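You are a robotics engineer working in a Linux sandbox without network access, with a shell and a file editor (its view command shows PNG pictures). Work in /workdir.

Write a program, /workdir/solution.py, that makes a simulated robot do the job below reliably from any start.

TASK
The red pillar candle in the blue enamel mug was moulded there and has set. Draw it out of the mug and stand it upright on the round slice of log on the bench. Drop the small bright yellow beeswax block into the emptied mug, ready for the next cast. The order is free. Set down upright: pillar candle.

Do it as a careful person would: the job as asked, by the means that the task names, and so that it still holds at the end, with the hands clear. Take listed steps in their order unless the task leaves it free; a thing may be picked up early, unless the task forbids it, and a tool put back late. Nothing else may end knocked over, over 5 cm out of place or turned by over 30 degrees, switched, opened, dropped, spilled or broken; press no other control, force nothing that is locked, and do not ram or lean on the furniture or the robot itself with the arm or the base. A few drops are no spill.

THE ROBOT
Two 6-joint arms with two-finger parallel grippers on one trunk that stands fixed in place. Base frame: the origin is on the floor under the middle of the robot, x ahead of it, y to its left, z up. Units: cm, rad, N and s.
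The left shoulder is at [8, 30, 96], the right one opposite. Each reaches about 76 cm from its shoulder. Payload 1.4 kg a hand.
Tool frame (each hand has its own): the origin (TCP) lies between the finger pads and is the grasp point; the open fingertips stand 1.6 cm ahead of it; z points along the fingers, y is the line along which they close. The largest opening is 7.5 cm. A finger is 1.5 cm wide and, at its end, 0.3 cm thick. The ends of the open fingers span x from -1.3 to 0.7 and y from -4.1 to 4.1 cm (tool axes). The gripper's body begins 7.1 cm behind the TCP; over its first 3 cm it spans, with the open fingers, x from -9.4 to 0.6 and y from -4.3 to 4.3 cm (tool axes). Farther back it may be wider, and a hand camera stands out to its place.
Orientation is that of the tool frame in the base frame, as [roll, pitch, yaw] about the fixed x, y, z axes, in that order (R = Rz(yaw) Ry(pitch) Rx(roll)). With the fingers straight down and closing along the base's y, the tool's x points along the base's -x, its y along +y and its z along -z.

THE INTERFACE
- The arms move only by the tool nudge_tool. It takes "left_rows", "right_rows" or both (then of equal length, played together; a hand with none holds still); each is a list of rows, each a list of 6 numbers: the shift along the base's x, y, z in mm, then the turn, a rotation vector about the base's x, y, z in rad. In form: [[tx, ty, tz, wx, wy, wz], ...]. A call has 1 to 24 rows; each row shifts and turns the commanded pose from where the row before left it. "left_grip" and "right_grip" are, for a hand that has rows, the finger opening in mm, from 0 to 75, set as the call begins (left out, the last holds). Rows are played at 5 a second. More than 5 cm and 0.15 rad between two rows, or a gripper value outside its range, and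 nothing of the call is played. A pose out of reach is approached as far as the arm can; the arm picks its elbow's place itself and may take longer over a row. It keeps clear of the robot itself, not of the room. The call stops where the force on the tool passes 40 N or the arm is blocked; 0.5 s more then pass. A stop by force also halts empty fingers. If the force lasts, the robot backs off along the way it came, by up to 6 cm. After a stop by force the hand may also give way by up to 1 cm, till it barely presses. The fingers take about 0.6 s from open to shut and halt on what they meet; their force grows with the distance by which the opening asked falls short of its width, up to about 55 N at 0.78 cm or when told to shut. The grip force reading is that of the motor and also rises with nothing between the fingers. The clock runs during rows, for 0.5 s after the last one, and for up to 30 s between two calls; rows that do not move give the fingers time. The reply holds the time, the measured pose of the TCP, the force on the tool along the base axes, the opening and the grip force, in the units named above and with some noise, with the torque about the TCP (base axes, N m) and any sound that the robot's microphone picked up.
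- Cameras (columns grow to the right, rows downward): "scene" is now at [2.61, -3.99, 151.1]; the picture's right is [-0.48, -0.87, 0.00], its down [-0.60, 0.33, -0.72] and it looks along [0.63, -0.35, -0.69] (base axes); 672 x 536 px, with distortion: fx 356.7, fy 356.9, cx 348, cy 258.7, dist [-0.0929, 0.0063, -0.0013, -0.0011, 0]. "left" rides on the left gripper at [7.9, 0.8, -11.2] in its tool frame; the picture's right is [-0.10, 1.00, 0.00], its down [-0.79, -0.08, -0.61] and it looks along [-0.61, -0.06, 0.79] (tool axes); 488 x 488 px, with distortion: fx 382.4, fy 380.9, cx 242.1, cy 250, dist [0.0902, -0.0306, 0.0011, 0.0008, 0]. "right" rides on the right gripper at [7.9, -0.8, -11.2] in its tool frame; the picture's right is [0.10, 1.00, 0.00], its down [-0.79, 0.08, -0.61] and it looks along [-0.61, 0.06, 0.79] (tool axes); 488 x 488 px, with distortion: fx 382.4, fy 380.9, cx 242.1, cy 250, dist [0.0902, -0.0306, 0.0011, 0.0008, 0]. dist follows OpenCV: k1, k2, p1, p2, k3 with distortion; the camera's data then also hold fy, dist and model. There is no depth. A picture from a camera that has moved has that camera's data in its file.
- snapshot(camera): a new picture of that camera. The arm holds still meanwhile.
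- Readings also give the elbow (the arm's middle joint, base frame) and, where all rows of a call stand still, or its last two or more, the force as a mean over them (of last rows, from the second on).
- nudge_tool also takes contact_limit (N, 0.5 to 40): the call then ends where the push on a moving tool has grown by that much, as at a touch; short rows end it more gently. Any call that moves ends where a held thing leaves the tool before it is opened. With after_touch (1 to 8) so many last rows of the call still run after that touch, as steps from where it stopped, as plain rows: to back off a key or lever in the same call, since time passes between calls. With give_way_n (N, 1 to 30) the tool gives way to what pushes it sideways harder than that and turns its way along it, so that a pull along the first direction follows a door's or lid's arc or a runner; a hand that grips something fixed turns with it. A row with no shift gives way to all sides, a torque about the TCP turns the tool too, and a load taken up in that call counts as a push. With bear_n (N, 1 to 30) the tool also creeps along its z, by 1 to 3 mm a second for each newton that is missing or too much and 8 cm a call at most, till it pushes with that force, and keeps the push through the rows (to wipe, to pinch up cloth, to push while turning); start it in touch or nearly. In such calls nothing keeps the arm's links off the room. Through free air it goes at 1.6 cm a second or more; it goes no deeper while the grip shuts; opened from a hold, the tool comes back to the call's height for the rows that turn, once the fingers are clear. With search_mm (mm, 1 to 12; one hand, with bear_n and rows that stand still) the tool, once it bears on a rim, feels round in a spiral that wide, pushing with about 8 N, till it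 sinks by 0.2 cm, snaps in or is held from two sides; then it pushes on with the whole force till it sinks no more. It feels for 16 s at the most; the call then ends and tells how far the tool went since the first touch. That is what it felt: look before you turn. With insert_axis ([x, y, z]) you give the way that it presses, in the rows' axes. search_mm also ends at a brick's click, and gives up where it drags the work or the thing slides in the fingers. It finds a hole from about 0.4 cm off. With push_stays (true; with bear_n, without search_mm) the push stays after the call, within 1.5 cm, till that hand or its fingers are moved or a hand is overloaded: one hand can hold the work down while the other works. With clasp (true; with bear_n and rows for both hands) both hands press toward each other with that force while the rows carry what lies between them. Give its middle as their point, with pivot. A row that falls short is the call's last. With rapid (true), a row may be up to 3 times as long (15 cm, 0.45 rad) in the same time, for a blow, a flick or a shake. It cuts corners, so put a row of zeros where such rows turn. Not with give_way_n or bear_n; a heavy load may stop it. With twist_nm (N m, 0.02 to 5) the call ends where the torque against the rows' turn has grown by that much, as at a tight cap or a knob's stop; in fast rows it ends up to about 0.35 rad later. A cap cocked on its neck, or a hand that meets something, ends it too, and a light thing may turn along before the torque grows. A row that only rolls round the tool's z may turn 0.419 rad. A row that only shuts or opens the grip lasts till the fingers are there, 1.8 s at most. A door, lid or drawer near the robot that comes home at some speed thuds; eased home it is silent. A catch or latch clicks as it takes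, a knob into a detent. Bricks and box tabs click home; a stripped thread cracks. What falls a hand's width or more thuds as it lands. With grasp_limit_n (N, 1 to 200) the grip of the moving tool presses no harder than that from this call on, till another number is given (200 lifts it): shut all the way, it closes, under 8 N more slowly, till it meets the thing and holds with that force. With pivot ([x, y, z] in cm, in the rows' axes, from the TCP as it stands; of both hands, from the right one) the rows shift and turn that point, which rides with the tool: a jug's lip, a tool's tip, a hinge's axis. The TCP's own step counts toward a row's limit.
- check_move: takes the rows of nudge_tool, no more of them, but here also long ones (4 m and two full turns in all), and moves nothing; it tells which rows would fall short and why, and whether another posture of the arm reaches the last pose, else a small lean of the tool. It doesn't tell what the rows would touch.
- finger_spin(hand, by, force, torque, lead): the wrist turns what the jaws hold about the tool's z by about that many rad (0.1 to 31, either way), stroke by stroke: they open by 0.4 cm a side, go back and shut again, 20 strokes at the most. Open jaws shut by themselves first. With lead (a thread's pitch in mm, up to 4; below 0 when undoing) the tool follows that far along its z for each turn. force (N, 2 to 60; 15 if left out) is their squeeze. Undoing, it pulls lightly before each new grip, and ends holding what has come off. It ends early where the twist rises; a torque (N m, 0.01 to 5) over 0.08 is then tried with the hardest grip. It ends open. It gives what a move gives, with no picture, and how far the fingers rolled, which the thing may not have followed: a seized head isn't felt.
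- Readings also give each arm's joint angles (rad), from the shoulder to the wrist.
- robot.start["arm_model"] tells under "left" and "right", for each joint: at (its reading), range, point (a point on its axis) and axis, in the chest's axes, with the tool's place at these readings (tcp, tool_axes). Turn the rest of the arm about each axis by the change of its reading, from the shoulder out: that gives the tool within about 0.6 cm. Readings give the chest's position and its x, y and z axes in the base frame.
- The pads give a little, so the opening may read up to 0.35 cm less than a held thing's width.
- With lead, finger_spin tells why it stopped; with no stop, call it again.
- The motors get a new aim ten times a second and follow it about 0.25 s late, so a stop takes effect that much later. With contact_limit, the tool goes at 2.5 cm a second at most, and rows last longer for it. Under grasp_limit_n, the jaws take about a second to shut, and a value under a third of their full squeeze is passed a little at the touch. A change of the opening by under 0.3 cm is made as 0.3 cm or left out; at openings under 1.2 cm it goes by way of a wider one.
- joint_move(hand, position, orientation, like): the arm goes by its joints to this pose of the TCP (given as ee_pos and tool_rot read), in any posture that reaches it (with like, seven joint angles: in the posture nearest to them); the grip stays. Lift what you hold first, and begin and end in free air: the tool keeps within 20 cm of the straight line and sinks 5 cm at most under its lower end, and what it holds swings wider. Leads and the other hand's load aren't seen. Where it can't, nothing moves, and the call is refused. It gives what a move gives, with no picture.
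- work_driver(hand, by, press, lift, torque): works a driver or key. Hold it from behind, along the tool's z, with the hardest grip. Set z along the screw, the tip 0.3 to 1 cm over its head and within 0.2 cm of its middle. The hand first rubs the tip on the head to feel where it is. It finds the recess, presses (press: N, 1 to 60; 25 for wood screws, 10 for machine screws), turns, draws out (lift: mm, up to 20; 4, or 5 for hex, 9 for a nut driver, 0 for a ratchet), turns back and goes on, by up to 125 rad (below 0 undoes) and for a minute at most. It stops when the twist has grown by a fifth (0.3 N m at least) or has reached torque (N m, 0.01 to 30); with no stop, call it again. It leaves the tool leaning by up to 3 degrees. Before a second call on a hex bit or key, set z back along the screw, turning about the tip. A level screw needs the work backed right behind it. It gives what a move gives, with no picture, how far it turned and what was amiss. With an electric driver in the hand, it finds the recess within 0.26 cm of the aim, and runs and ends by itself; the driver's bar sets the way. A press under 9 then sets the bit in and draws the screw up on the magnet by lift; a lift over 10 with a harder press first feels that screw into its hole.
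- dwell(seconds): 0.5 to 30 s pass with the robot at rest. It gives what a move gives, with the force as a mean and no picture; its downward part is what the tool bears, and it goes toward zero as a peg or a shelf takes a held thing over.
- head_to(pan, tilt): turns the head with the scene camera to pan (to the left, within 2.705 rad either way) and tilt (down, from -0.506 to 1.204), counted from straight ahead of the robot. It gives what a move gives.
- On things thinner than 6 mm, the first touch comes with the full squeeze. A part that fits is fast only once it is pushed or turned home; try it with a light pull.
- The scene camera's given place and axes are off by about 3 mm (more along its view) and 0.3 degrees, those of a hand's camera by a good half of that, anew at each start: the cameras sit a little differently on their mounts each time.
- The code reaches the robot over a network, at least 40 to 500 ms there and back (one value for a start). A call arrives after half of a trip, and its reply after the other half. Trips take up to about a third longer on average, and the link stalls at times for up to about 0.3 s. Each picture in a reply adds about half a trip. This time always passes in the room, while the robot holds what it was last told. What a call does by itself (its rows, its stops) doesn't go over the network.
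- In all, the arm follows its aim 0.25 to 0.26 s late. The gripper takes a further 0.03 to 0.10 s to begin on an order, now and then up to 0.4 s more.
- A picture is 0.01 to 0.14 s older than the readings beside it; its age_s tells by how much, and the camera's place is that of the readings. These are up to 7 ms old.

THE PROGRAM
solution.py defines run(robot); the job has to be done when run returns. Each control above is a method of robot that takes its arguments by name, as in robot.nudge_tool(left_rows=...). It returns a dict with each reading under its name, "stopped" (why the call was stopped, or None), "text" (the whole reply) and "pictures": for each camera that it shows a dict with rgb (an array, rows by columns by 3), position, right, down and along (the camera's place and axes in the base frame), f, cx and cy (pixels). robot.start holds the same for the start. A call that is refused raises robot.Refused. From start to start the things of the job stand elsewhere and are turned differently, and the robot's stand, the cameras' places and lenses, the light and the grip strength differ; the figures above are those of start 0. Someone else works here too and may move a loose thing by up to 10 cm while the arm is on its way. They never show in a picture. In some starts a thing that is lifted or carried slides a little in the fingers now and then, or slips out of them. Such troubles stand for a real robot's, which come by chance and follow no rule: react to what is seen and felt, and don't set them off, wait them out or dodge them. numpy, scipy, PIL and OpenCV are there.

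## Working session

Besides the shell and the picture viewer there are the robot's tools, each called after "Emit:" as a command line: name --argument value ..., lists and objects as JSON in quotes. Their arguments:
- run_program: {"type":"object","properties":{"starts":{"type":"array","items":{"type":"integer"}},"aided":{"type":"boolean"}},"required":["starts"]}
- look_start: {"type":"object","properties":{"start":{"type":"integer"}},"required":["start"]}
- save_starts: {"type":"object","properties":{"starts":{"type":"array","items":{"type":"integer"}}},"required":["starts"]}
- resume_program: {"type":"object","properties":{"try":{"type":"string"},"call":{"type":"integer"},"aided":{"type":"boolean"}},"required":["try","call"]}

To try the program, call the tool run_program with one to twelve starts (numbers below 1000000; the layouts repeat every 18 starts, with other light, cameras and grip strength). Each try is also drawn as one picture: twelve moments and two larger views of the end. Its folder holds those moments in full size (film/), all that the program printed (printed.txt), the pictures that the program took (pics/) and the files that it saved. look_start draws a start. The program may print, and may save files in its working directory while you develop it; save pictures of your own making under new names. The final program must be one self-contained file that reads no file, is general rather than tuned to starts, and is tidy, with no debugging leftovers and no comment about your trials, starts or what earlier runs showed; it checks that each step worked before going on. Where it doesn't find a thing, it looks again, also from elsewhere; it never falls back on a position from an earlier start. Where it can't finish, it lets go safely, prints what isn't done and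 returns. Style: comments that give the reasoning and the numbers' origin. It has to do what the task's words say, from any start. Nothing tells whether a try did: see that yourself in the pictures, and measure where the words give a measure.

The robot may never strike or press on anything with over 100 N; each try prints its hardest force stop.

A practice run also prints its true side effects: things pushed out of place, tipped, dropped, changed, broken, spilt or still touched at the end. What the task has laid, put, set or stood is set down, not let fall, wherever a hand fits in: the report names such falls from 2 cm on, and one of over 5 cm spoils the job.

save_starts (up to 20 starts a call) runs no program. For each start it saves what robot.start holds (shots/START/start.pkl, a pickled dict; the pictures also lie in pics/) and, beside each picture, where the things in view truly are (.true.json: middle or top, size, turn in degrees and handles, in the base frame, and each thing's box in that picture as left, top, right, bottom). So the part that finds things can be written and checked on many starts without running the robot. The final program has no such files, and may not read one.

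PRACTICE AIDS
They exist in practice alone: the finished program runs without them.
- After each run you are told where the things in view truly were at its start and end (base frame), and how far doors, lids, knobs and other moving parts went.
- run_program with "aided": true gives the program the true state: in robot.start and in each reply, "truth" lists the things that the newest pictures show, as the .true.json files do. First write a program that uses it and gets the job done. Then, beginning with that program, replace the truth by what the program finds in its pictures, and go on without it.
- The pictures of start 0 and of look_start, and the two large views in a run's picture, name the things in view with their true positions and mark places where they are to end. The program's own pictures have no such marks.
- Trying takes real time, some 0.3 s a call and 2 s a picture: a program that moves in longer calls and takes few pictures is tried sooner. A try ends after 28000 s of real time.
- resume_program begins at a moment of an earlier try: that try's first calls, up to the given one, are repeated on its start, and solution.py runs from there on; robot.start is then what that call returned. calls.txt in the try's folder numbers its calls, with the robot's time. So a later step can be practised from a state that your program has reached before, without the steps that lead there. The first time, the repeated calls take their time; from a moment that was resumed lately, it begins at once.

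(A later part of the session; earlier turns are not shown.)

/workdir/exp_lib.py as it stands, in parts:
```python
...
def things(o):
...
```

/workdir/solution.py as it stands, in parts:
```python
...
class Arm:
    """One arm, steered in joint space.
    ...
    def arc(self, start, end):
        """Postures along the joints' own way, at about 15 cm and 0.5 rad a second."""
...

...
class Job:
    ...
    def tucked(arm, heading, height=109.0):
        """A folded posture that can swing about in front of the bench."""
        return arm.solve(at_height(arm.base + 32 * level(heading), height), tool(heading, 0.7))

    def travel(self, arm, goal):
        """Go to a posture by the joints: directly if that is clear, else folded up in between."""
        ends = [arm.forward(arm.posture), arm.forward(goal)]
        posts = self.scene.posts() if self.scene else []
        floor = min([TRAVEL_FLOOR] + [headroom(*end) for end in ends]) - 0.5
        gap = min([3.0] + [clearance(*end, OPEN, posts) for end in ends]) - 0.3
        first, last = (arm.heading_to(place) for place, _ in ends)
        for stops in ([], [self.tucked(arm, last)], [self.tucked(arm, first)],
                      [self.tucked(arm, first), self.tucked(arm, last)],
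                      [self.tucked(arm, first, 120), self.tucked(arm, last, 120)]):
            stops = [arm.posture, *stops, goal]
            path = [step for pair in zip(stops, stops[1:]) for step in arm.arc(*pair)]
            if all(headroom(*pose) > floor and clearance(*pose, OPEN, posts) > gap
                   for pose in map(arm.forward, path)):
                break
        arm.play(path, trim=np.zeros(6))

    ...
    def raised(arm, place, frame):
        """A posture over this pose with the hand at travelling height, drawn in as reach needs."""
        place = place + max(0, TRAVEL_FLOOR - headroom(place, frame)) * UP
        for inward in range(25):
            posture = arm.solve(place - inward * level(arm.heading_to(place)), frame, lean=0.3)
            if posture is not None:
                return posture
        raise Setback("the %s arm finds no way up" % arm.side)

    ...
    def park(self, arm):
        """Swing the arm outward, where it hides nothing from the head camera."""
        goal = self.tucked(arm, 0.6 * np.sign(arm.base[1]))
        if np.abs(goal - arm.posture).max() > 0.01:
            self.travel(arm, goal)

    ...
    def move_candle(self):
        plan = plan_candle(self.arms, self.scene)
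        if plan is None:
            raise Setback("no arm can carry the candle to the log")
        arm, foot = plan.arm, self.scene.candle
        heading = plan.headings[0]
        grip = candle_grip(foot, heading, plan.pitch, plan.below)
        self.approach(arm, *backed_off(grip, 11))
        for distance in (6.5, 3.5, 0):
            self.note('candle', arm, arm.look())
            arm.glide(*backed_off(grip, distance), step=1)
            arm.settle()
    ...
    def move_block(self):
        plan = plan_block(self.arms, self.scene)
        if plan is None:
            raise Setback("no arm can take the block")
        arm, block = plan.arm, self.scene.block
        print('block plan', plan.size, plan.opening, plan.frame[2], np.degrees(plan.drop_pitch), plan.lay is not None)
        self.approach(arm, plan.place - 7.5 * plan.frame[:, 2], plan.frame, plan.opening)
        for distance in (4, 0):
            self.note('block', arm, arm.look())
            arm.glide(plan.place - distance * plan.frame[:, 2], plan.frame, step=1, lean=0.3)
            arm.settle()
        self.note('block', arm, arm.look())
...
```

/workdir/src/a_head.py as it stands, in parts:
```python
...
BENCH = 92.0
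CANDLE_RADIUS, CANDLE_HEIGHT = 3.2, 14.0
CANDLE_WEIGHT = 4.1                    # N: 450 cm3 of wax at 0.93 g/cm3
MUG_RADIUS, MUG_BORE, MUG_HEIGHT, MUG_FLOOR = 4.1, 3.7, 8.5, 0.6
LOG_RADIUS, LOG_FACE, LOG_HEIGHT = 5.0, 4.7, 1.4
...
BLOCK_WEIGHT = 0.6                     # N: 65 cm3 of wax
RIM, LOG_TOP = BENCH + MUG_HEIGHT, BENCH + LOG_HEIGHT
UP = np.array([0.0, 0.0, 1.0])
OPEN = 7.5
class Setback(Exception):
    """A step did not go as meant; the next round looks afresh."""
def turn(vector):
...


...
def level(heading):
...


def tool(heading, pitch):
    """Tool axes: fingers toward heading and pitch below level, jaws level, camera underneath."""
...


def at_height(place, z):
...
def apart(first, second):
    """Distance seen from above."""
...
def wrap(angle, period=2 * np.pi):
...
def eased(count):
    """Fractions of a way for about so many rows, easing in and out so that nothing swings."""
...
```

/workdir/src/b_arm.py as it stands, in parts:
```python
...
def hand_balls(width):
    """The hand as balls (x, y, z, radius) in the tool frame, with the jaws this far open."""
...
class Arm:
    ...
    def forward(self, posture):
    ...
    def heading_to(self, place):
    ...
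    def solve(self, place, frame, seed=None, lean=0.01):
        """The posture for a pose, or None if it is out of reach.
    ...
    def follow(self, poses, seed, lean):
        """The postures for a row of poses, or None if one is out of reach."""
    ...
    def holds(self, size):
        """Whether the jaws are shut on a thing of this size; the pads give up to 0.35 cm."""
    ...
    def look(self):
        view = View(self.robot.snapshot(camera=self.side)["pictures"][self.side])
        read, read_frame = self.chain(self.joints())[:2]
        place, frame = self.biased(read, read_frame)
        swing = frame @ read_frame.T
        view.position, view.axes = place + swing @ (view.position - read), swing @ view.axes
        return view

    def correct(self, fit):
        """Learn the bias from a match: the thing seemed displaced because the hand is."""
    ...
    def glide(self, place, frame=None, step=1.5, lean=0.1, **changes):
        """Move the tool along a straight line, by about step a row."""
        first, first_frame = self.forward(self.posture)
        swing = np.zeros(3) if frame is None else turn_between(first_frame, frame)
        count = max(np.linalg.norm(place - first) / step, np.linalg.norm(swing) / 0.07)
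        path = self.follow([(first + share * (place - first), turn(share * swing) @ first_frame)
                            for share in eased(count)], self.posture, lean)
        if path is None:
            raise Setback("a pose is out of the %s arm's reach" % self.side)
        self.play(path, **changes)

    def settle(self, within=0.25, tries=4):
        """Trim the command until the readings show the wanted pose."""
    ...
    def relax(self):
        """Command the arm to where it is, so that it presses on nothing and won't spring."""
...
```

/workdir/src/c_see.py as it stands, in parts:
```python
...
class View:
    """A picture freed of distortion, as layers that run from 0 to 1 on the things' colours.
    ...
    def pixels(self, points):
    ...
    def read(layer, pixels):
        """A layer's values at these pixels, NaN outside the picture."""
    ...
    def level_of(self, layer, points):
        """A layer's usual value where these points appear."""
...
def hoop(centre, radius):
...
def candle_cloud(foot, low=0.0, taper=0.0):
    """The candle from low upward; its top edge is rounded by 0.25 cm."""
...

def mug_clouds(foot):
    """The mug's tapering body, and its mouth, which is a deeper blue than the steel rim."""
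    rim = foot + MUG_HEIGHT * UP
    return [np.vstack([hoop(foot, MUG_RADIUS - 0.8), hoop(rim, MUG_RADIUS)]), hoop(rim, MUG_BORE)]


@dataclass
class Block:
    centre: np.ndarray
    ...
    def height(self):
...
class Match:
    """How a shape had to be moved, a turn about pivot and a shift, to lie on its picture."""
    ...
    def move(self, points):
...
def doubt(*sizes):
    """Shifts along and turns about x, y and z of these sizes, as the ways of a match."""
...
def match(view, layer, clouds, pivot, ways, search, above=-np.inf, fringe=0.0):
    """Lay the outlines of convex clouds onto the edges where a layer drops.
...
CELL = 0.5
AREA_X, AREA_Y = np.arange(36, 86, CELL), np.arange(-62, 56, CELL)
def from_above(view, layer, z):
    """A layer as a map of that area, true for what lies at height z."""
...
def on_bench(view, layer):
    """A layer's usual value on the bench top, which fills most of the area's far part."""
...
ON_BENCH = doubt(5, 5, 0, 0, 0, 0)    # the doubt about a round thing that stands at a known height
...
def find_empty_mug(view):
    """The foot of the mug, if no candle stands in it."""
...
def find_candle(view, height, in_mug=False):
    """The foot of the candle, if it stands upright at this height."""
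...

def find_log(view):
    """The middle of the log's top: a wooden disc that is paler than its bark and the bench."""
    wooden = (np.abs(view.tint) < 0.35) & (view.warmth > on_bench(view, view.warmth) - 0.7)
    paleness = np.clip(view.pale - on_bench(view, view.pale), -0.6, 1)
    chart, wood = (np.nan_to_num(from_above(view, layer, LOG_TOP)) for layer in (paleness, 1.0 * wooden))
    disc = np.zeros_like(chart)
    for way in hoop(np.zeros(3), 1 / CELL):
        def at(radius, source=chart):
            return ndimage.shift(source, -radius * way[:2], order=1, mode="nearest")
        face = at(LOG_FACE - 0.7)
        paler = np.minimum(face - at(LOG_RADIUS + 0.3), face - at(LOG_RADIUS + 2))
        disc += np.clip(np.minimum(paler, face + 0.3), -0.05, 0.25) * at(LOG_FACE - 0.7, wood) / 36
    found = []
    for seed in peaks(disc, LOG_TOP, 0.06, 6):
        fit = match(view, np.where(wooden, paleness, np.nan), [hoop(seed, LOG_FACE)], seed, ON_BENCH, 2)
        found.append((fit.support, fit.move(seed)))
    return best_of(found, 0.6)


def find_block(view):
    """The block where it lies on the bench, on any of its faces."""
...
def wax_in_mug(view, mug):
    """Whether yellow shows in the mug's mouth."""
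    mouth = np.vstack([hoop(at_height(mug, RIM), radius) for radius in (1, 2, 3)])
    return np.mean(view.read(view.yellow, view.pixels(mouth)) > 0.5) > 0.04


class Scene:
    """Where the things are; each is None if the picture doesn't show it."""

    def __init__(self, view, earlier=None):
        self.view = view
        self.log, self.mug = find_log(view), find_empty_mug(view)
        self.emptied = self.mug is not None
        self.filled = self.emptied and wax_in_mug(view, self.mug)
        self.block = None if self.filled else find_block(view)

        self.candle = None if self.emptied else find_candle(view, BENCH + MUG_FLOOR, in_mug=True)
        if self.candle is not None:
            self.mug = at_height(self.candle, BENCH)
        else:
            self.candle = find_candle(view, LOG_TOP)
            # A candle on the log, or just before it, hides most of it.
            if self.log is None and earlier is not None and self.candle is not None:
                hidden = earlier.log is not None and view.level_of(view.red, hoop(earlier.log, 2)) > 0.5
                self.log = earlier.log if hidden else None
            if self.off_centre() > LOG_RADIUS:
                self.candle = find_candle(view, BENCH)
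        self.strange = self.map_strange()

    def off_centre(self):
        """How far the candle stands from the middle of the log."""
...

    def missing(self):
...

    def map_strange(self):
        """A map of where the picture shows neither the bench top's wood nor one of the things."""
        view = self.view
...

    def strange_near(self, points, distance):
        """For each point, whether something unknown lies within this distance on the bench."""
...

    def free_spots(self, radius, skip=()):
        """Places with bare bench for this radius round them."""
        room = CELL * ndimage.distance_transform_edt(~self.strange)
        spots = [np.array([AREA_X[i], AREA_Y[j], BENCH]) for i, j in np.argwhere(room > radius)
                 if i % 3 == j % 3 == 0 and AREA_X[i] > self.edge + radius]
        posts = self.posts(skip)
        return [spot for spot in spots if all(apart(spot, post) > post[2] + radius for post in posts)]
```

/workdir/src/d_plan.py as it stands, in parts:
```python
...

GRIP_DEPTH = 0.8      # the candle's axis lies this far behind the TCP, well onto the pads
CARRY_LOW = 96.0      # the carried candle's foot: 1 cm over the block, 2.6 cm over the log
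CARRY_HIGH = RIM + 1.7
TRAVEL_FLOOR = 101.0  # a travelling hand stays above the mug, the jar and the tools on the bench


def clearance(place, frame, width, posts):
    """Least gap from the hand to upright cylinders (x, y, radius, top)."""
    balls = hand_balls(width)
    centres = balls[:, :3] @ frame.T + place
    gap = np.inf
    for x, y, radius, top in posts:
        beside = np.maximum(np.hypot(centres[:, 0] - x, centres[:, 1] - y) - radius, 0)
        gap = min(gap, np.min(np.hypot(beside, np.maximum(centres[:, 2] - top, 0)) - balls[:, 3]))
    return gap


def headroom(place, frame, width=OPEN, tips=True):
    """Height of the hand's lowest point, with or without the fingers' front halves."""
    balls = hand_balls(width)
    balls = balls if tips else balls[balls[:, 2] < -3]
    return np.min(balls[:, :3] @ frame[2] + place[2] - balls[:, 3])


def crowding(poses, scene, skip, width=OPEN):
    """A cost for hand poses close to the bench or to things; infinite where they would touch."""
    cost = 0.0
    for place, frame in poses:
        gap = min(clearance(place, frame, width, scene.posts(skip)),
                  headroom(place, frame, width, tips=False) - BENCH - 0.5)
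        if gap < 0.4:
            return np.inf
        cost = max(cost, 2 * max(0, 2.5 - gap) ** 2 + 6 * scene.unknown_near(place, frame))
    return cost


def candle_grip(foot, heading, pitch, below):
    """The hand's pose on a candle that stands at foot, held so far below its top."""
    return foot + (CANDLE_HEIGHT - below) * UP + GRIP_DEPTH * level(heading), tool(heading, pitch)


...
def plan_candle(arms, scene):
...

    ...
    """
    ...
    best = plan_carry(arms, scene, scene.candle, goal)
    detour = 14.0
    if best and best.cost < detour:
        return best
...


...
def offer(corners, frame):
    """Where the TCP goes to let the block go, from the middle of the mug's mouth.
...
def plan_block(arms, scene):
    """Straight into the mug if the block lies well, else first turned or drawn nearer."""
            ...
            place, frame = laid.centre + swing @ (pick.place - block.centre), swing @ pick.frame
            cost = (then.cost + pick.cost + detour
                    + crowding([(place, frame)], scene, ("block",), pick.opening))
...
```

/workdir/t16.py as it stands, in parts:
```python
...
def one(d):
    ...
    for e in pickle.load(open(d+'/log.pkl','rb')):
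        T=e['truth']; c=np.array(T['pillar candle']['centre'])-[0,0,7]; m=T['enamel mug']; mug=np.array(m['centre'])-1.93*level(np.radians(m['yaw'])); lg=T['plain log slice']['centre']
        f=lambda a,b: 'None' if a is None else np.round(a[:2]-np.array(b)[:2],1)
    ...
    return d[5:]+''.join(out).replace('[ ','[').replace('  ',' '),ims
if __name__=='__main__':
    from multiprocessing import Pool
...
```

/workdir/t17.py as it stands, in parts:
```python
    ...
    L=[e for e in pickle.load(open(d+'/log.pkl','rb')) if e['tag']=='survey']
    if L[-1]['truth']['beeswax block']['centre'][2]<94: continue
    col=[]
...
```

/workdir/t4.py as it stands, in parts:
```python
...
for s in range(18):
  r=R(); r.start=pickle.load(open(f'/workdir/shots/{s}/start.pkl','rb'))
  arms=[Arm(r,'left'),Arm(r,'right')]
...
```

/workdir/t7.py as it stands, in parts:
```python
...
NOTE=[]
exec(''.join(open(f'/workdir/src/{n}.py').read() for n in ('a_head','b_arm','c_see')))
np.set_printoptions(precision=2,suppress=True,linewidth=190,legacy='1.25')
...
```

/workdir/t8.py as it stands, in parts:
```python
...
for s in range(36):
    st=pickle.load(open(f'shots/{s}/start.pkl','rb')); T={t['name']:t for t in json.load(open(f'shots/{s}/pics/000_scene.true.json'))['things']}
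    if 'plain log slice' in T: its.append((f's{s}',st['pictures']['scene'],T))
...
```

View /workdir/pics/z.png

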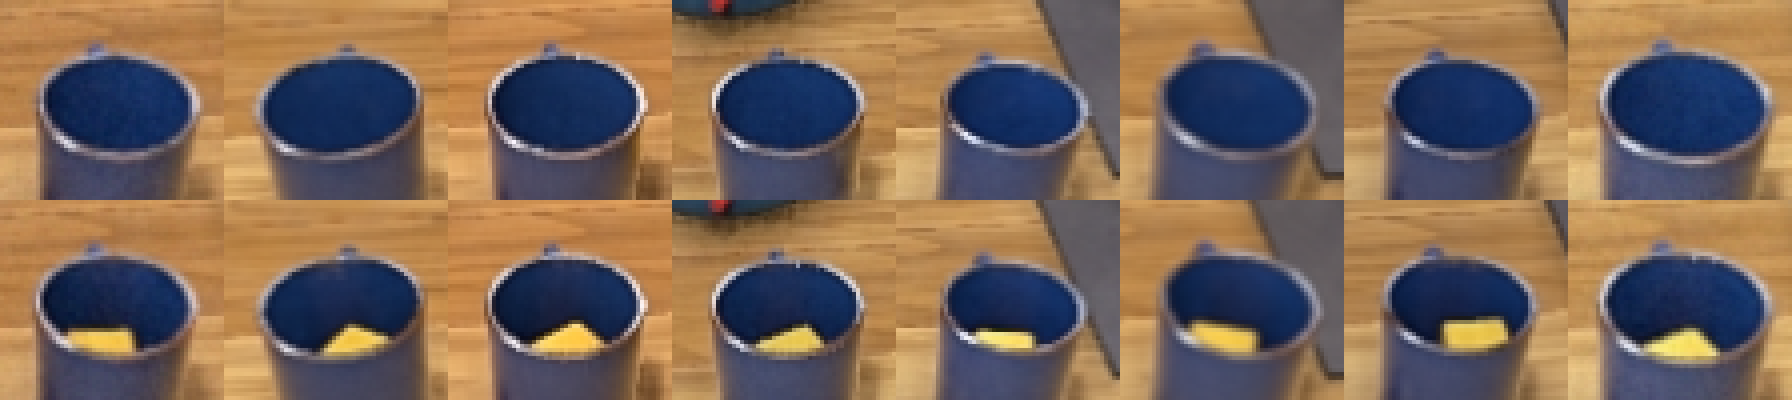

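```bash
cd /workdir && python - <<'EOF'
s=open('src/c_see.py').read()
s=s.replace('''    """Whether yellow shows in the mug's mouth."""
    mouth = np.vstack([hoop(at_height(mug, RIM), radius) for radius in (1, 2, 3)])
    return np.mean(view.read(view.yellow, view.pixels(mouth)) > 0.5) > 0.04
''','''    """Whether yellow shows in the mug's mouth; of a standing block that is only a corner."""
    mouth = np.vstack([hoop(at_height(mug, RIM), radius) for radius in (1, 2, 2.6, 3.2)])
    return bool(np.sum(view.read(view.yellow, view.pixels(mouth)) > 0.6) > 1)
''')
s=s.replace('''def find_log(view):
    """The middle of the log's top: a wooden disc that is paler than its bark and the bench."""
''','''def find_log(view, last=None):
    """The middle of the log's top: a wooden disc that is paler than its bark and the bench.

    If it has been seen before, it can't have been moved much over 10 cm from that last place.
    """
''')
s=s.replace('''        fit = match(view, np.where(wooden, paleness, np.nan), [hoop(seed, LOG_FACE)], seed, ON_BENCH, 2)
        found.append((fit.support, fit.move(seed)))
''','''        if last is None or apart(seed, last) < 13:
            fit = match(view, np.where(wooden, paleness, np.nan), [hoop(seed, LOG_FACE)], seed,
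                        ON_BENCH, 2)
            found.append((fit.support, fit.move(seed)))
''')
old=s[s.index("    def __init__(self, view, earlier=None):"):s.index("    def off_centre")]
new='''    def __init__(self, view, last_log=None):
        self.view = view
        self.log, self.mug = find_log(view, last_log), find_empty_mug(view)
        if self.log is None and last_log is not None:
            if view.level_of(view.red, hoop(last_log, 2)) > 0.5:        # the candle hides it
                self.log = last_log
        self.emptied = self.mug is not None
        self.filled = self.emptied and wax_in_mug(view, self.mug)
        self.block = None if self.filled else find_block(view)

        self.candle = None if self.emptied else find_candle(view, BENCH + MUG_FLOOR, in_mug=True)
        if self.candle is not None:
            self.mug = at_height(self.candle, BENCH)
        else:
            self.candle = find_candle(view, LOG_TOP)
            if self.off_centre() > LOG_RADIUS:
                self.candle = find_candle(view, BENCH)
        self.edge, self.strange = self.map_bench()

'''
s=s.replace(old,new)
old=s[s.index("    def map_strange(self):"):s.index("    def strange_near")]
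new='''    def map_bench(self):
        """The bench's front edge, and a map of what is neither its wood nor one of the things."""
        view = self.view
        odd = np.zeros(view.light.shape, np.float32)
        for layer, tolerance in ((view.tint, 0.2), (view.warmth, 0.3), (view.light, 0.6)):
            odd[np.abs(layer - on_bench(view, layer)) > tolerance] = 1
        for x, y, radius, top in self.posts():
            cloud = np.vstack([hoop(np.array([x, y, z]), radius + 0.8) for z in (BENCH, top)])
            cv2.fillConvexPoly(odd, cv2.convexHull(view.pixels(cloud).astype(np.int32)), 0)
        chart = np.nan_to_num(from_above(view, odd, BENCH), nan=1) > 0.5
        # The cupboard fills the map's near rows; the 3 cm after them are the top's own front face.
        edge = np.max(AREA_X[(chart.mean(axis=1) > 0.6) & (AREA_X < 62)], initial=AREA_X[0]) + 3
        chart[AREA_X < edge] = False
        return edge, ndimage.binary_opening(chart, np.ones((3, 3)))     # without the seams

'''
s=s.replace(old,new)
old=s[s.index("    def strange_near"):s.index("    def free_spots")]
s=s.replace(old,'')
s=s.replace("        self.edge, self.strange = self.map_bench()\n","        self.edge, self.room = self.map_bench()\n")
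s=s.replace('''"""The bench's front edge, and a map of what is neither its wood nor one of the things."""''','''"""The bench's front edge, and a map of the distance to anything but wood and the things."""''')
s=s.replace('''        return edge, ndimage.binary_opening(chart, np.ones((3, 3)))     # without the seams
''','''        chart = ndimage.binary_opening(chart, iterations=2)     # seams and small knots don't count
        return edge, CELL * ndimage.distance_transform_edt(~chart)

    def room_at(self, points):
        cells = (points[:, :2] - [AREA_X[0], AREA_Y[0]]) / CELL
        return ndimage.map_coordinates(self.room, cells.T, order=1, mode="nearest")
''')
old=s[s.index("    def free_spots"):]
new='''    def free_spots(self, radius, skip=()):
        """Places with bare bench for this radius round them."""
        xs, ys = np.arange(self.edge + radius, 76, 1.5), AREA_Y[::3]
        spots = np.array(list(itertools.product(xs, ys, [BENCH])))
        posts = self.posts(skip)
        return [spot for spot in spots[self.room_at(spots) > radius]
                if all(apart(spot, post) > post[2] + radius for post in posts)]
'''
s=s.replace(old,new)
s=s.replace('''def mug_clouds(foot):
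    """The mug's tapering body, and its mouth, which is a deeper blue than the steel rim."""''','''def mug_clouds(foot):
    """The mug's body as it shows from above, and its mouth, a deeper blue than the steel rim."""''')
open('src/c_see.py','w').write(s)

s=open('src/d_plan.py').read()
old=s[s.index("GRIP_DEPTH = 0.8"):s.index("@dataclass\nclass Pick:")]
new='''GRIP_DEPTH = 0.8      # the candle's axis lies this far behind the TCP, well onto the pads
CARRY_LOW = 97.0      # the carried candle's foot: 2 cm over the block, 3.6 cm over the log
TRAVEL_FLOOR = 101.0  # a travelling hand stays above the mug, the jar and the tools on the bench
DETOUR = 14.0         # the cost of setting a thing down on the way, beside the costs of tight grips


def placed_balls(place, frame, width):
    balls = hand_balls(width)
    return balls[:, :3] @ frame.T + place, balls[:, 3]


def clearance(place, frame, width, posts):
    """Least gap from the hand to upright cylinders (x, y, radius, top)."""
    centres, radii = placed_balls(place, frame, width)
    gap = np.inf
    for x, y, radius, top in posts:
        beside = np.maximum(np.hypot(centres[:, 0] - x, centres[:, 1] - y) - radius, 0)
        gap = min(gap, np.min(np.hypot(beside, np.maximum(centres[:, 2] - top, 0)) - radii))
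    return gap


def headroom(place, frame, width=OPEN, tips=True):
    """Height of the hand's lowest point, with or without the fingers' front halves."""
    balls = hand_balls(width)
    balls = balls if tips else balls[balls[:, 2] < -3]
    return np.min(balls[:, :3] @ frame[2] + place[2] - balls[:, 3])


def crowding(poses, scene, skip, width=OPEN):
    """A cost for hand poses close to the bench or to things; infinite where they would touch."""
    cost = 0.0
    for place, frame in poses:
        gap = min(clearance(place, frame, width, scene.posts(skip)),
                  headroom(place, frame, width, tips=False) - BENCH - 0.5)
        if gap < 0.4:
            return np.inf
        # Unknown things lie flat here, so they matter only to parts that are near the bench.
        centres, radii = placed_balls(place, frame, width)
        risky = (centres[:, 2] - radii < BENCH + 2) & (scene.room_at(centres) < radii + 0.3)
        cost = max(cost, 2 * max(0, 2.5 - gap) ** 2 + 6 * risky.any())
    return cost


def backed_off(pose, distance):
    """A candle grip drawn back and a little up, which keeps the camera off the bench."""
    place, frame = pose
    back = -at_height(frame[:, 2], 0) / np.hypot(*frame[:2, 2])
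    return place + distance * (back + 0.25 * UP), frame


@dataclass
class Carry:
    """One arm's way with the candle."""
    arm: Arm
    pitch: float
    below: float          # how far under its top the candle is held
    over_rim: float       # how far its foot clears the mug
    spot: np.ndarray      # where it stands, or would be stood if it were set down now
    target: np.ndarray
    swerves: tuple = (0.0, 0.0)       # the hand's heading, from the arm's line, at both ends
    cost: float = 0.0

    def grip(self, foot, share=0.0):
        """The hand's pose on the candle, at this share of the way."""
        heading = self.arm.heading_to(foot) + np.interp(share, (0, 1), self.swerves)
        place = foot + (CANDLE_HEIGHT - self.below) * UP + GRIP_DEPTH * level(heading)
        return place, tool(heading, self.pitch)

    def over(self, spot, mug):
        """Where the foot passes over a spot: high only where it has to clear the mug."""
        beyond = apart(spot, mug) - (MUG_RADIUS + CANDLE_RADIUS + 1.5)
        return at_height(spot, max(CARRY_LOW, RIM + self.over_rim - 2 * max(0, beyond)))

    def path(self, scene, lean=0.01):
        """Postures from over the spot to over the target; None if reach or room is lacking."""
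        poses = [self.grip(self.over(self.spot + share * (self.target - self.spot), scene.mug), share)
                 for share in np.r_[0, eased(apart(self.spot, self.target) / 1.1)]]
        if min(clearance(*pose, OPEN, scene.posts(("candle",))) for pose in poses) < 0.5:
            return None
        return self.arm.follow(poses, None, lean)


def plan_carry(arms, scene, start, target):
    """The best way for one arm to take the candle from start to target, or None.

    The candle stays upright, so one pitch has to serve all the way. A flat hand reaches farthest,
    but its camera hangs just over the bench; 20 degrees is comfortable, 6 the least that clears.
    """
    best = None
    for arm, pitch, below, over_rim in itertools.product(arms, (20, 16, 12, 9, 6), (3.6, 2.6),
                                                         (3.2, 2.2)):
        plan = Carry(arm, np.radians(pitch), below, over_rim, start, target,
                     cost=(20 - pitch) ** 2 / 25 + 2 * (3.6 - below) + 5 * (3.2 - over_rim))
        swerves = []
        for foot in (start, target):
            # The extra 0.7 cm is room for the hand camera's corrections.
            far = plan.over(foot, scene.mug) + 0.7 * level(arm.heading_to(foot))
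            options = [(np.inf, 0.0)]
            for swerve in (0, 0.2, -0.2, 0.4, -0.4):
                trial, cost = replace(plan, swerves=(swerve, swerve)), 12 * swerve ** 2
                if plan.cost + cost < (best.cost if best else np.inf) and cost < min(options)[0]:
                    if arm.solve(*trial.grip(far)) is not None:
                        way_in = [backed_off(trial.grip(foot), d) for d in (0, 4, 8)]
                        options.append((cost + crowding(way_in, scene, ("candle", "rim")), swerve))
            plan.cost += min(options)[0]
            swerves.append(min(options)[1])
        plan.swerves = tuple(swerves)
        if plan.cost < (best.cost if best else np.inf) and plan.path(scene):
            best = plan
    return best


def candle_spots(scene):
    return scene.free_spots(CANDLE_RADIUS + 2.5, skip=("candle",))


def plan_candle(arms, scene):
    """Straight onto the log if one arm does that with ease, else by way of a free spot.

    The mug and the log can each lie at the limit of a different arm. Then one arm stands the
    candle on the bench between the shoulders, and the other takes it on in the next round.
    """
    best = plan_carry(arms, scene, scene.candle, scene.log)
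    if best and best.cost < DETOUR:
        return best
    spots = [spot for spot in candle_spots(scene) if apart(spot, scene.candle) > 5]
    spots.sort(key=lambda spot: max(apart(spot, arm.base) for arm in arms))
    for spot in spots[:12:3]:
        first = plan_carry(arms, scene, scene.candle, spot)
        second = first and plan_carry(arms, scene, spot, scene.log)
        if second and (best is None or first.cost + second.cost + DETOUR < best.cost):
            best = replace(first, cost=first.cost + second.cost + DETOUR)
    return best


'''
s=s.replace(old,new)
s=s.replace("    detour = 14.0\n    if best and best.cost < detour + 6:","    if best and best.cost < DETOUR + 6:").replace("pick.cost + detour","pick.cost + DETOUR")
open('src/d_plan.py','w').write(s)
EOF
cat > src/e_job.py <<'EOF'


# ---------------------------------------------------------------------------- the job

# Pan and tilt: the first takes in all that the arms can reach, the others serve for a second look.
HEAD_POSES = ((-0.1, 0.75), (0.2, 0.85), (-0.45, 0.85), (-0.1, 1.0))
ROUNDS = 14           # twice what the longest way needs, with both detours and a slip on each


class Job:
    def __init__(self, robot):
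        self.robot = robot
        self.arms = [Arm(robot, "left"), Arm(robot, "right")]
        self.scene = None
        self.head = None
        self.last_log = None
        self.dropped = False          # the block has been let go in the mug's mouth

    # Looking

    def head_view(self, pose):
        if pose != self.head:
            self.robot.head_to(pan=pose[0], tilt=pose[1])
            self.head = pose
        return View(self.robot.snapshot(camera="scene")["pictures"]["scene"])

    def survey(self):
        """Clear the view and find the things, turning the head while one is missing."""
        for arm in self.arms:
            self.park(arm)
        scenes = []
        for pose in HEAD_POSES:
            scenes.append(Scene(self.head_view(pose), self.last_log))
            if not scenes[-1].missing():
                break
        self.scene = min(scenes, key=lambda scene: len(scene.missing()))
        self.last_log = self.scene.log

    @staticmethod
    def align(arm, name, view, layer, clouds, centre, **options):
        """Find a thing in the hand's picture, and learn from it where the hand truly is."""
        # The hand is off by a turn at the wrist of some 2 degrees and a shift of some 0.8 cm;
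        # that puts a thing up to 70 pixels from where it is expected, seldom more.
        place, frame = arm.pose()
        at_wrist = 0.035 * np.c_[np.cross(np.eye(3), centre - place - frame @ WRIST), np.eye(3)]
        ways = np.vstack([at_wrist, doubt(0.8, 0.8, 0.8, 0, 0, 0)])
        for search in (70, 30, 120):
            fit = match(view, layer, clouds, centre, ways, search, **options)
            if fit.support > 0.65 and np.hypot(*fit.shift[:2]) < 3 and abs(fit.shift[2]) < 5:
                return arm.correct(fit)
        raise Setback("the %s is not where the head camera saw it" % name)

    # Getting about

    @staticmethod
    def tucked(arm, heading, height=109.0):
        """A folded posture that can swing about in front of the bench."""
        return arm.solve(at_height(arm.base + 32 * level(heading), height), tool(heading, 0.7),
                         lean=0.5)

    def travel(self, arm, goal, width=OPEN):
        """Go to a posture by the joints: directly if that is clear, else folded up in between."""
        ends = [arm.forward(arm.posture), arm.forward(goal)]
        posts = self.scene.posts(("block",) if width < 4 else ()) if self.scene else []
        floor = min([TRAVEL_FLOOR] + [headroom(*end, width) for end in ends]) - 0.5
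        gap = min([3.0] + [clearance(*end, width, posts) for end in ends]) - 0.3
        first, last = (arm.heading_to(place) for place, _ in ends)
        for stops in ([], [self.tucked(arm, last)], [self.tucked(arm, first)],
                      [self.tucked(arm, first), self.tucked(arm, last)],
                      [self.tucked(arm, first, 120), self.tucked(arm, last, 120)]):
            stops = [arm.posture, *stops, goal]
            path = [step for pair in zip(stops, stops[1:]) for step in arm.arc(*pair)]
            if all(headroom(*pose, width) > floor and clearance(*pose, width, posts) > gap
                   for pose in map(arm.forward, path)):
                break
        arm.play(path)

    @staticmethod
    def way_up(arm, posture, width=OPEN):
        """Postures that raise the hand to travelling height, drawn in as far as reach needs."""
        place, frame = arm.forward(posture)
        rise = max(0, TRAVEL_FLOOR - headroom(place, frame, width))
        for inward in np.arange(0, 20, 2):
            way = rise * UP - inward * level(arm.heading_to(place))
            path = arm.follow([(place + share * way, frame)
                               for share in eased(np.linalg.norm(way) / 2)], posture, 0.5)
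            if path:
                return [posture] + path
        raise Setback("the %s arm finds no way up" % arm.side)

    def approach(self, arm, place, frame, width=OPEN):
        """Travel to over a pose and come down onto it."""
        posture = arm.solve(place, frame, lean=0.3)
        if posture is None:
            raise Setback("a pose is out of the %s arm's reach" % arm.side)
        path = self.way_up(arm, posture, width)[::-1]
        self.travel(arm, path[0], width)
        arm.play(path)
        arm.settle(0.5)

    def withdraw(self, arm, way, width=OPEN):
        """Draw the hand back by this shift, then rise to travelling height."""
        arm.glide(arm.forward(arm.posture)[0] + way, lean=0.5)
        arm.play(self.way_up(arm, arm.posture, width))

    def park(self, arm):
        """Swing the arm outward, where it hides nothing from the head camera."""
        goal = self.tucked(arm, 0.6 * np.sign(arm.base[1]))
        if np.abs(goal - arm.posture).max() > 0.01:
            self.travel(arm, goal)

    # The candle

    def move_candle(self):
        plan = plan_candle(self.arms, self.scene)
        if plan is None:
            raise Setback("no arm can carry the candle to the log")
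        arm = plan.arm
        self.approach(arm, *backed_off(plan.grip(plan.spot), 11))
        try:
            self.take_candle(plan)
            self.lift_candle(plan)
            self.carry_candle(plan)
        finally:
            if arm.holds(2 * CANDLE_RADIUS):
                self.stand_candle(plan)
            arm.grip(OPEN)
            place, frame = arm.forward(arm.posture)
            self.withdraw(arm, backed_off((place, frame), 9)[0] - place)

    def take_candle(self, plan):
        """Close in by steps, with a look before each: the jaws have 0.55 cm to spare a side."""
        arm, foot = plan.arm, plan.spot
        low = 4.0 if self.scene.emptied else RIM - foot[2]
        for distance in (6.5, 3.2, 0):
            view = arm.look()
            self.align(arm, "candle", view, view.red, [candle_cloud(foot, low)], foot + 11 * UP,
                       above=foot[2] + low + 1.5, fringe=1.5)
            arm.glide(*backed_off(plan.grip(foot), distance), step=1)
            arm.settle()
        if not plan.path(self.scene, lean=0.06):
            raise Setback("the arm's true reach falls short of the plan")
        arm.grip(0)
        if not arm.holds(2 * CANDLE_RADIUS):
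            raise Setback("the fingers missed the candle")

    @staticmethod
    def check_hold(plan):
        """Measure how far under its top the candle is held now, and return how far it has slid.

        Three lines run up its near side; the longest counts, since a highlight can cut one short.
        """
        arm = plan.arm
        if not arm.holds(2 * CANDLE_RADIUS):
            raise Setback("the candle slipped out")
        view, (place, frame) = arm.look(), arm.pose()
        heading = np.arctan2(frame[1, 2], frame[0, 2])
        heights, tops = np.arange(-1.5, plan.below, 0.1), []
        for aside in (-0.5, 0, 0.5):
            line = place - GRIP_DEPTH * level(heading) - CANDLE_RADIUS * level(heading + aside)
            wax = view.read(view.red_or_black, view.pixels(line + heights[:, None] * UP)) > 0.35
            tops.append(np.max(heights[wax & (np.cumsum(~wax) < 4)], initial=-np.inf))
        # Less than 0.5 cm is within the measure's error; no wax at all would be a failed measure.
        slid = plan.below - max(tops) if 0.5 < plan.below - max(tops) < np.inf else 0.0
        plan.below -= slid
        return slid

    def lift_candle(self, plan):
        """Draw the candle straight up, in steps short enough to keep it off the mug's wall."""
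        arm, foot = plan.arm, plan.spot
        arm.play([arm.posture] * 5, load=CANDLE_WEIGHT)
        top = plan.over(foot, self.scene.mug)[2]
        for z in np.linspace(foot[2], top, int((top - foot[2]) / 3) + 2)[1:]:
            arm.glide(*plan.grip(at_height(foot, z)), step=0.8)
            arm.settle(0.5, 2)
            # While it can still go back where it stood, a poor hold is better made anew.
            if z < RIM - 0.5 and self.check_hold(plan) and plan.below < 2:
                raise Setback("the candle slid in the fingers")

    def carry_candle(self, plan):
        """Take the lifted candle over its target, or over a free spot if that goes wrong."""
        try:
            if not self.swing_candle(plan):
                raise Setback("the candle's target is out of reach")
            if plan.spot[2] == LOG_TOP:
                log = find_log(self.head_view(HEAD_POSES[0]), plan.spot)
                if log is not None and apart(log, plan.spot) > 2:
                    self.scene.log = self.last_log = log
                    raise Setback("the log has been moved")
        except Setback:
            if plan.arm.holds(2 * CANDLE_RADIUS):
                place, frame = plan.arm.pose()
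                here = place - GRIP_DEPTH * level(np.arctan2(frame[1, 2], frame[0, 2]))
                plan.spot = at_height(here, plan.spot[2])
                for plan.target in sorted(candle_spots(self.scene), key=lambda s: apart(s, here))[:60]:
                    if self.swing_candle(plan):
                        break
            raise
        self.check_hold(plan)

    def swing_candle(self, plan):
        arm = plan.arm
        self.check_hold(plan)
        path = plan.path(self.scene, lean=0.15)
        if path:
            arm.play(arm.arc(arm.posture, path[0]))
            arm.settle(0.5, 2)
            arm.play(path)
            plan.spot, plan.swerves = plan.target, (plan.swerves[1],) * 2
            arm.settle(0.4)
        return bool(path)

    @staticmethod
    def stand_candle(plan):
        """Lower the candle and hand its weight over.

        The arm gives 1.2 cm for each newton, so taking the weight out of the command is worth
        5 cm more of lowering: the foot comes to rest even where its height is judged wrongly.
        """
        arm = plan.arm
        place, frame = plan.grip(plan.spot)
        if arm.load:
            arm.glide(place + 1.2 * UP, frame, step=0.7, lean=0.2)
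            arm.settle(0.3)
            arm.glide(place - 0.4 * UP, frame, step=0.4, lean=0.2)
            arm.play([arm.posture] * 8, load=0.0)
        arm.relax()

    # The block

    def move_block(self):
        plan = plan_block(self.arms, self.scene)
        if plan is None:
            raise Setback("no arm can take the block")
        arm, back = plan.arm, -plan.frame[:, 2]
        arm.grip(plan.opening)
        self.approach(arm, plan.place + 7.5 * back, plan.frame)
        try:
            self.take_block(plan)
            if plan.lay:
                self.lay_block(arm, *plan.lay)
            else:
                self.drop_block(plan)
        finally:
            arm.grip(plan.opening)
            arm.load = 0.0
            self.withdraw(arm, 2 * UP - 4 * arm.forward(arm.posture)[1][:, 2])
            arm.grip(OPEN)

    def take_block(self, plan):
        arm, block = plan.arm, self.scene.block
        for distance in (4, 0):
            view = arm.look()
            self.align(arm, "block", view, view.yellow, [block.corners(0.25)], block.centre,
                       fringe=0.6)
            arm.glide(plan.place - distance * plan.frame[:, 2], plan.frame, step=1, lean=0.3)
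            arm.settle()
        arm.grip(0)
        if not arm.holds(plan.size):
            raise Setback("the fingers missed the block")
        arm.glide(plan.place + 2 * UP, step=0.8, lean=0.3, load=BLOCK_WEIGHT)

    @staticmethod
    def lay_block(arm, place, frame):
        arm.glide(place + 1.5 * UP, frame, lean=0.3)
        arm.settle(0.3)
        arm.glide(place - 0.2 * UP, frame, step=0.5, lean=0.3, load=0.0)
        arm.relax()

    def sight_mug(self, plan):
        """Look into the mug past the held block, and return the block's corners in the tool frame.

        With the hand 7 cm to one side, the mug's mouth shows whole beside the block.
        """
        arm, mug = plan.arm, at_height(self.scene.mug, RIM)
        poses = []
        for side in (1, -1):
            heading = arm.heading_to(mug + 7 * side * level(arm.heading_to(mug) + np.pi / 2))
            place = at_height(arm.base + (apart(mug, arm.base) - 8) * level(heading), RIM + 6.5)
            poses.append((place, tool(heading, 0.55)))
        poses.sort(key=lambda pose: -clearance(*pose, plan.size, self.scene.posts(("block",))))
        self.approach(arm, *poses[0], plan.size)
        if not arm.holds(plan.size):
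            raise Setback("the block slipped out")

        view = arm.look()
        in_sight = np.where(ndimage.maximum_filter(view.yellow, 7) > 0.6, np.nan, view.blue)
        self.align(arm, "mug", view, in_sight, [hoop(mug, MUG_BORE)], mug)

        # Between the pads the block can have slid, and turned about their line.
        place, frame = arm.pose()
        held = replace(self.scene.block)
        held.centre = place + frame @ plan.frame.T @ (held.centre - plan.place)
        held.frame = frame @ plan.frame.T @ held.frame
        ways = doubt(0.7, 0.15, 0.7, 0.03, 0.2, 0.03) @ np.kron(np.eye(2), frame.T)
        fit = match(view, view.yellow, [held.corners(0.25)], place, ways, 30, fringe=0.6)
        return ((fit.move(held.corners()) if fit.support > 0.5 else held.corners()) - place) @ frame

    def drop_block(self, plan):
        """Dip the block's end into the mug and leave it to the caller to open the jaws."""
        arm = plan.arm
        try:
            self.withdraw(arm, -4 * plan.frame[:, 2], plan.size)
            corners = self.sight_mug(plan)
            frame = tool(arm.heading_to(self.scene.mug), plan.drop_pitch)
            release = at_height(self.scene.mug, RIM) + offer(corners, frame)
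            over = at_height(release, max(release[2], RIM + 1.8 - (corners @ frame[2]).min()))
            arm.glide(over, frame, step=1.2, lean=0.3)
            arm.settle()
            arm.glide(release, frame, step=0.6, lean=0.2)
            arm.settle(0.3, 1)
        except Setback:
            if arm.holds(plan.size):
                self.withdraw(arm, 2 * UP, plan.size)
                self.approach(arm, plan.place + 2 * UP, plan.frame, plan.size)
                self.lay_block(arm, plan.place, plan.frame)
            raise
        self.dropped = arm.holds(plan.size)

    # The rounds

    def next_step(self):
        """What the scene calls for: the candle, then the block, then a better centred candle."""
        scene = self.scene
        can_carry = all(thing is not None for thing in (scene.candle, scene.mug, scene.log))
        if can_carry and scene.off_centre() > LOG_RADIUS - 1.5:
            return self.move_candle
        if scene.emptied and scene.block is not None:
            return self.move_block
        if can_carry and scene.off_centre() > LOG_FACE - CANDLE_RADIUS:     # its foot overhangs
            return self.move_candle
        return None

    def undone(self):
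        scene, tasks = self.scene, []
        if scene.off_centre() > LOG_RADIUS - 1.5:
            tasks.append("the candle does not stand on the log")
        # Lying flat on the mug's floor the block can't be seen from the head.
        if not (scene.filled or self.dropped and scene.emptied and scene.block is None):
            tasks.append("the block is not in the mug")
        return tasks

    def work(self):
        self.survey()
        for _ in range(ROUNDS):
            step = self.next_step()
            if step is None:
                return
            try:
                step()
            except Setback as setback:
                print("Looking again:", setback)
            self.survey()


def run(robot):
    job = Job(robot)
    try:
        job.work()
    except (Setback, robot.Refused) as trouble:
        print("Not finished, the arms can't go on:", trouble)
        return
    tasks = job.undone()
    if tasks:
        unseen = job.scene.missing()
        print("Not done:", " and ".join(tasks), "(not found: %s)" % ", ".join(unseen) if unseen else "")
    else:
        print("Done: the candle stands on the log and the block is in the mug.")
EOF
cat > fake.py <<'EOF'
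# offline motion test: perfect arms, scene from the truth, random tool bias learnt at the first look
import sys,pickle,json,time,traceback
exec(''.join(open(f'/workdir/src/{n}.py').read() for n in ('a_head','b_arm','c_see','d_plan','e_job')))
np.set_printoptions(precision=1,suppress=True,linewidth=170)
class W: pass
def trial(a):
    s,seed=a; rng=np.random.default_rng(seed*100+s); J=float(sys.argv[2])
    r=W(); r.start=pickle.load(open(f'/workdir/shots/{s}/start.pkl','rb'))
    T={t['name']:t for t in json.load(open(f'shots/{s}/pics/000_scene.true.json'))['things'] if 'centre' in t and t['centre'][2]>85}
    w=W(); jit=lambda:np.r_[rng.uniform(-J,J,2),0]
    w.candle=np.array(T['pillar candle']['centre'])-[0,0,7]+jit(); w.candle[2]=92.6; w.mug=at_height(w.candle,92); w.log=at_height(T['plain log slice']['centre'],LOG_TOP)+jit()
    b=T.get('beeswax block') or BL[s]; w.block=Block(np.array(b['centre'])+jit(),turn((np.radians(b['yaw'])+rng.uniform(-J,J)*.3)*UP)); w.filled=False; w.held=None
    edge=45 if s==0 else 55 if s in (1,3,13,17) else 50
    out=[]; job=Job(r); w.gap=99; w.low=999; w.rows=0; w.jump=0
    for arm in job.arms:
        rot=rng.normal(0,[.015,.045,.04]); arm.truebias=(np.cross(rot,-WRIST)+rng.normal(0,.3,3)+[0,0,rng.normal(-.4,.5)],turn(rot)) if seed else arm.bias
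    def play(self,path,load=None,grip=None):
        for p in path:
            w.jump=max(w.jump,np.abs(p-self.posture).max()); self.posture=p; w.rows+=1
            pose=self.forward(p)
            if job.scene:
                wd=w.width if w.held=='block' else OPEN
                g=clearance(*pose,wd,job.scene.posts(('block','candle','rim','mug') if w.step=='c' else ('block','rim','mug') if w.held else ('block',)) )
                if w.step=='c' or True: w.gap=min(w.gap,g)
                w.low=min(w.low,headroom(*pose,tips=False))
        if load is not None: self.load=load
        if grip==0: w.held='candle' if w.step=='c' else 'block'; w.width=6.4 if w.step=='c' else 3.6; w.rel=self.forward(self.posture)
        elif grip and w.held:
            p,f=self.forward(self.posture)
            if w.held=='candle':
                c=p+f@w.rel[1].T@(w.candle-w.rel[0]); w.candle=at_height(c,LOG_TOP if apart(c,w.log)<4 else 92.6 if apart(c,w.mug)<1 else BENCH); out.append(f'{self.side[0]}C{c[:2]}p{np.degrees(-np.arcsin(f[2,2])):.0f}')
            else:
                Rm=f@w.rel[1].T; w.block=Block(p+Rm@(w.block.centre-w.rel[0]),Rm@w.block.frame)
                out.append(f'{self.side[0]}B{np.degrees(np.arcsin(abs(w.block.frame[2,0]))):.0f}')
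                if apart(w.block.centre,w.mug)<3: w.filled=True; w.block=None
                else: w.block=Block(at_height(w.block.centre,93.5),turn(np.arctan2(w.block.frame[1,0],w.block.frame[0,0])*UP))
            w.held=None
    Arm.play=play; Arm.joints=lambda self:getattr(self,'posture',self.zero); Arm.holds=lambda self,size:w.held is not None
    V=W(); V.red=V.yellow=V.blue=np.zeros((9,9)); Arm.look=lambda self:V
    def align(arm,*a,**k): arm.bias=arm.truebias
    Job.align=staticmethod(align); Job.check_hold=staticmethod(lambda plan:0); Job.head_view=lambda s,p:None
    g=globals(); g['find_log']=lambda *a:None; g['match']=lambda *a,**k:Match(0,np.zeros((1,6)),np.zeros(1))
    def init(sc,view,last):
        sc.candle,sc.mug,sc.log,sc.block,sc.filled=w.candle,w.mug,w.log,w.block,w.filled; sc.emptied=apart(w.candle,w.mug)>2; sc.edge=edge+1; sc.room=np.full((len(AREA_X),len(AREA_Y)),50.)
    Scene.__init__=init
    w.step='c'; t=time.time(); job.survey()
    for i in range(7):
        st=job.next_step()
        if st is None: break
        w.step='c' if 'candle' in st.__name__ else 'b'
        try: st()
        except Setback as e: out.append('!'+str(e)[:30]+'@'+traceback.extract_tb(e.__traceback__)[-2].name)
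        job.survey()
    return f"{s}/{seed} {'OK ' if not job.undone() else 'FAIL'} {' '.join(out)} gap {w.gap:.1f} low {w.low:.1f} jump {w.jump:.2f} rows {w.rows} {time.time()-t:.0f}s".replace('[ ','[').replace('  ',' ')
BL={}
import glob
for d in glob.glob('runs/0[01]*/log.pkl'):
    s=int(d.split('start')[1].split('/')[0])
    if not any('beeswax block'==t['name'] and t['centre'][2]>85 for t in json.load(open(f'shots/{s}/pics/000_scene.true.json'))['things']) and s not in BL:
        try: BL[s]=pickle.load(open(d,'rb'))[0]['truth']['beeswax block']
        except Exception: pass
if __name__=='__main__':
    from multiprocessing import Pool
    S=eval(sys.argv[3]) if len(sys.argv)>3 else range(18)
    with Pool(2,maxtasksperchild=1) as p:
        for o in p.imap(trial,[(s,k) for s in S for k in eval(sys.argv[1])],1): print(o)
EOF
time python fake.py "[0]" 0
```

```text
0/0 OK rC[59.9 -5.5]p20 rB61 gap 1.3 low 93.3 jump 0.14 rows 276 1s
1/0 OK rC[61.7 7. ]p6 lC[74. 16.6]p12 rB45 gap 3.1 low 93.2 jump 0.18 rows 418 3s
2/0 OK rC[56.69947038 -0.5003081 ]p16 lC[69.39889879 11.8003162 ]p20 rB49 gap 1.6 low 93.2 jump 0.13 rows 411 2s
3/0 OK lC[63.69939237 16.900138 ]p9 rB53 gap 2.2 low 93.2 jump 0.13 rows 280 0s
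4/0 FAIL !no arm can carry the candle to@trial !no arm can carry the candle to@trial !no arm can carry the candle to@trial !no arm can carry the candle to@trial !no arm can carry the candle to@trial !no arm can carry the candle to@trial !no arm can carry the candle to@trial gap 99.0 low 999.0 jump 0.09 rows 24 11s
5/0 OK rC[66.10075591 -0.699631 ]p20 rB65 gap 2.1 low 95.1 jump 0.13 rows 286 1s
6/0 FAIL rC[56.69946003 -0.50031393]p20 lC[67.29936682 8.70022037]p20 !a pose is out of the right arm@move_block !a pose is out of the right arm@move_block !a pose is out of the right arm@move_block !a pose is out of the right arm@move_block !a pose is out of the right arm@move_block gap 8.5 low 95.7 jump 0.10 rows 304 2s
7/0 FAIL rC[59.39945666 3.79965611]p20 !a pose is out of the right arm@move_block !a pose is out of the right arm@move_block !a pose is out of the right arm@move_block !a pose is out of the right arm@move_block !a pose is out of the right arm@move_block !a pose is out of the right arm@move_block gap 8.5 low 96.7 jump 0.13 rows 184 1s
8/0 OK lC[67.89947045 13.4001421 ]p9 rB61 gap 2.5 low 94.0 jump 0.14 rows 297 1s
9/0 OK rC[56.70138449 -0.49919369]p20 lC[71.10102948 2.99957337]p9 rB61 gap 2.2 low 94.4 jump 0.13 rows 414 3s
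10/0 FAIL rC[60.19944355 5.09963967]p20 !a pose is out of the right arm@move_block !a pose is out of the right arm@move_block !a pose is out of the right arm@move_block !a pose is out of the right arm@move_block !a pose is out of the right arm@move_block !a pose is out of the right arm@move_block gap 8.5 low 96.7 jump 0.14 rows 191 1s
11/0 FAIL rC[55.60090071 1.80057729]p20 !a pose is out of the right arm@move_block !a pose is out of the right arm@move_block !a pose is out of the right arm@move_block !a pose is out of the right arm@move_block !a pose is out of the right arm@move_block !a pose is out of the right arm@move_block gap 8.5 low 96.7 jump 0.12 rows 184 1s
12/0 OK rC[56.69945983 -0.50031438]p20 lC[70.40163711 9.5994812 ]p16 rB53 gap 1.5 low 93.5 jump 0.13 rows 408 2s
13/0 OK lC[65.49939266 28.40001634]p12 rB49 gap 3.1 low 93.2 jump 0.16 rows 284 1s
14/0 OK rC[64.40161303 11.0011323 ]p6 rB49 gap -0.2 low 93.2 jump 0.16 rows 285 2s
15/0 OK rC[58.99944094 -1.40030195]p20 rB57 gap 1.3 low 93.3 jump 0.14 rows 271 0s
16/0 FAIL rC[56.69945984 -0.50031432]p20 lC[67.39937076 10.20020295]p20 !a pose is out of the right arm@move_block !a pose is out of the right arm@move_block !a pose is out of the right arm@move_block !a pose is out of the right arm@move_block !a pose is out of the right arm@move_block gap 8.5 low 95.7 jump 0.12 rows 306 2s
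17/0 FAIL !no arm can carry the candle to@trial !no arm can carry the candle to@trial !no arm can carry the candle to@trial !no arm can carry the candle to@trial !no arm can carry the candle to@trial !no arm can carry the candle to@trial !no arm can carry the candle to@trial gap 99.0 low 999.0 jump 0.09 rows 24 14s
real	0m30.416s
user	0m46.061s
sys	0m0.232s
```

```bash
cd /workdir && cat > t18.py <<'EOF'
import sys,pickle,json
exec(''.join(open(f'/workdir/src/{n}.py').read() for n in ('a_head','b_arm','c_see','d_plan','e_job')))
np.set_printoptions(precision=2,suppress=True,linewidth=170,legacy='1.25')
class W: pass
def scene(s):
    r=W(); r.start=pickle.load(open(f'/workdir/shots/{s}/start.pkl','rb'))
    T={t['name']:t for t in json.load(open(f'shots/{s}/pics/000_scene.true.json'))['things'] if 'centre' in t and t['centre'][2]>85}
    sc=Scene.__new__(Scene); sc.candle=np.array(T['pillar candle']['centre'])-[0,0,7]; sc.mug=at_height(sc.candle,92); sc.log=at_height(T['plain log slice']['centre'],LOG_TOP)
    b=T.get('beeswax block'); sc.block=b and Block(np.array(b['centre']),turn(np.radians(b['yaw'])*UP)); sc.edge=46 if s==0 else 56 if s in (1,3,13,17) else 51; sc.room=np.full((len(AREA_X),len(AREA_Y)),50.)
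    return [Arm(r,'left'),Arm(r,'right')],sc
if __name__=='__main__':
  for s in (6,7,10,11,16):
    arms,sc=scene(s); sc.candle=sc.log; p=plan_block(arms,sc); a=p.arm
    print(s,sc.block.centre,'cost %.0f'%p.cost,p.frame[:,2],p.lay is not None,'aside %.2f'%wrap(np.arctan2(p.frame[1,2],p.frame[0,2])-a.heading_to(p.place)),a.solve(p.place,p.frame),a.solve(p.place-7.5*p.frame[:,2],p.frame,lean=.3))
  print(a.low,a.high,a.zero)
  for s in range(18):
    arms,sc=scene(s); print(s,sc.mug[:2],[round(apart(sc.mug,a.base),1) for a in arms],'log',[round(apart(sc.log,a.base),1) for a in arms])
  a=arms[1]
  for z in (103,108,111,113,115):
    row=[]
    for p in (20,16,12,9,6,0,-6,-12):
        d=60
        while a.solve(at_height(a.base+d*level(.3),z),tool(.3,np.radians(p))) is not None: d+=.1
        row.append(d)
    print(z,np.array(row))
EOF
python t18.py
```

```text
6 [ 57.1 -34.3  93.5] cost 3 [ 0.27 -0.31 -0.91] False aside -0.75 [-0.06  0.98  0.53  1.33  1.86  0.75] None
7 [ 58.5 -34.   93.5] cost 6 [ 0.33  0.41 -0.85] False aside 0.95 [-0.14  0.99  0.52  1.31  1.1  -0.95] NoneTraceback (most recent call last):
  File "/workdir/t18.py", line 13, in <module>
    arms,sc=scene(s); sc.candle=sc.log; p=plan_block(arms,sc); a=p.arm
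                                          ~~~~~~~~~~^^^^^^^^^
  File "<string>", line 875, in plan_block
  File "<string>", line 856, in plan_drop
  File "<string>", line 805, in block_picks
AttributeError: 'NoneType' object has no attribute 'frame'
```

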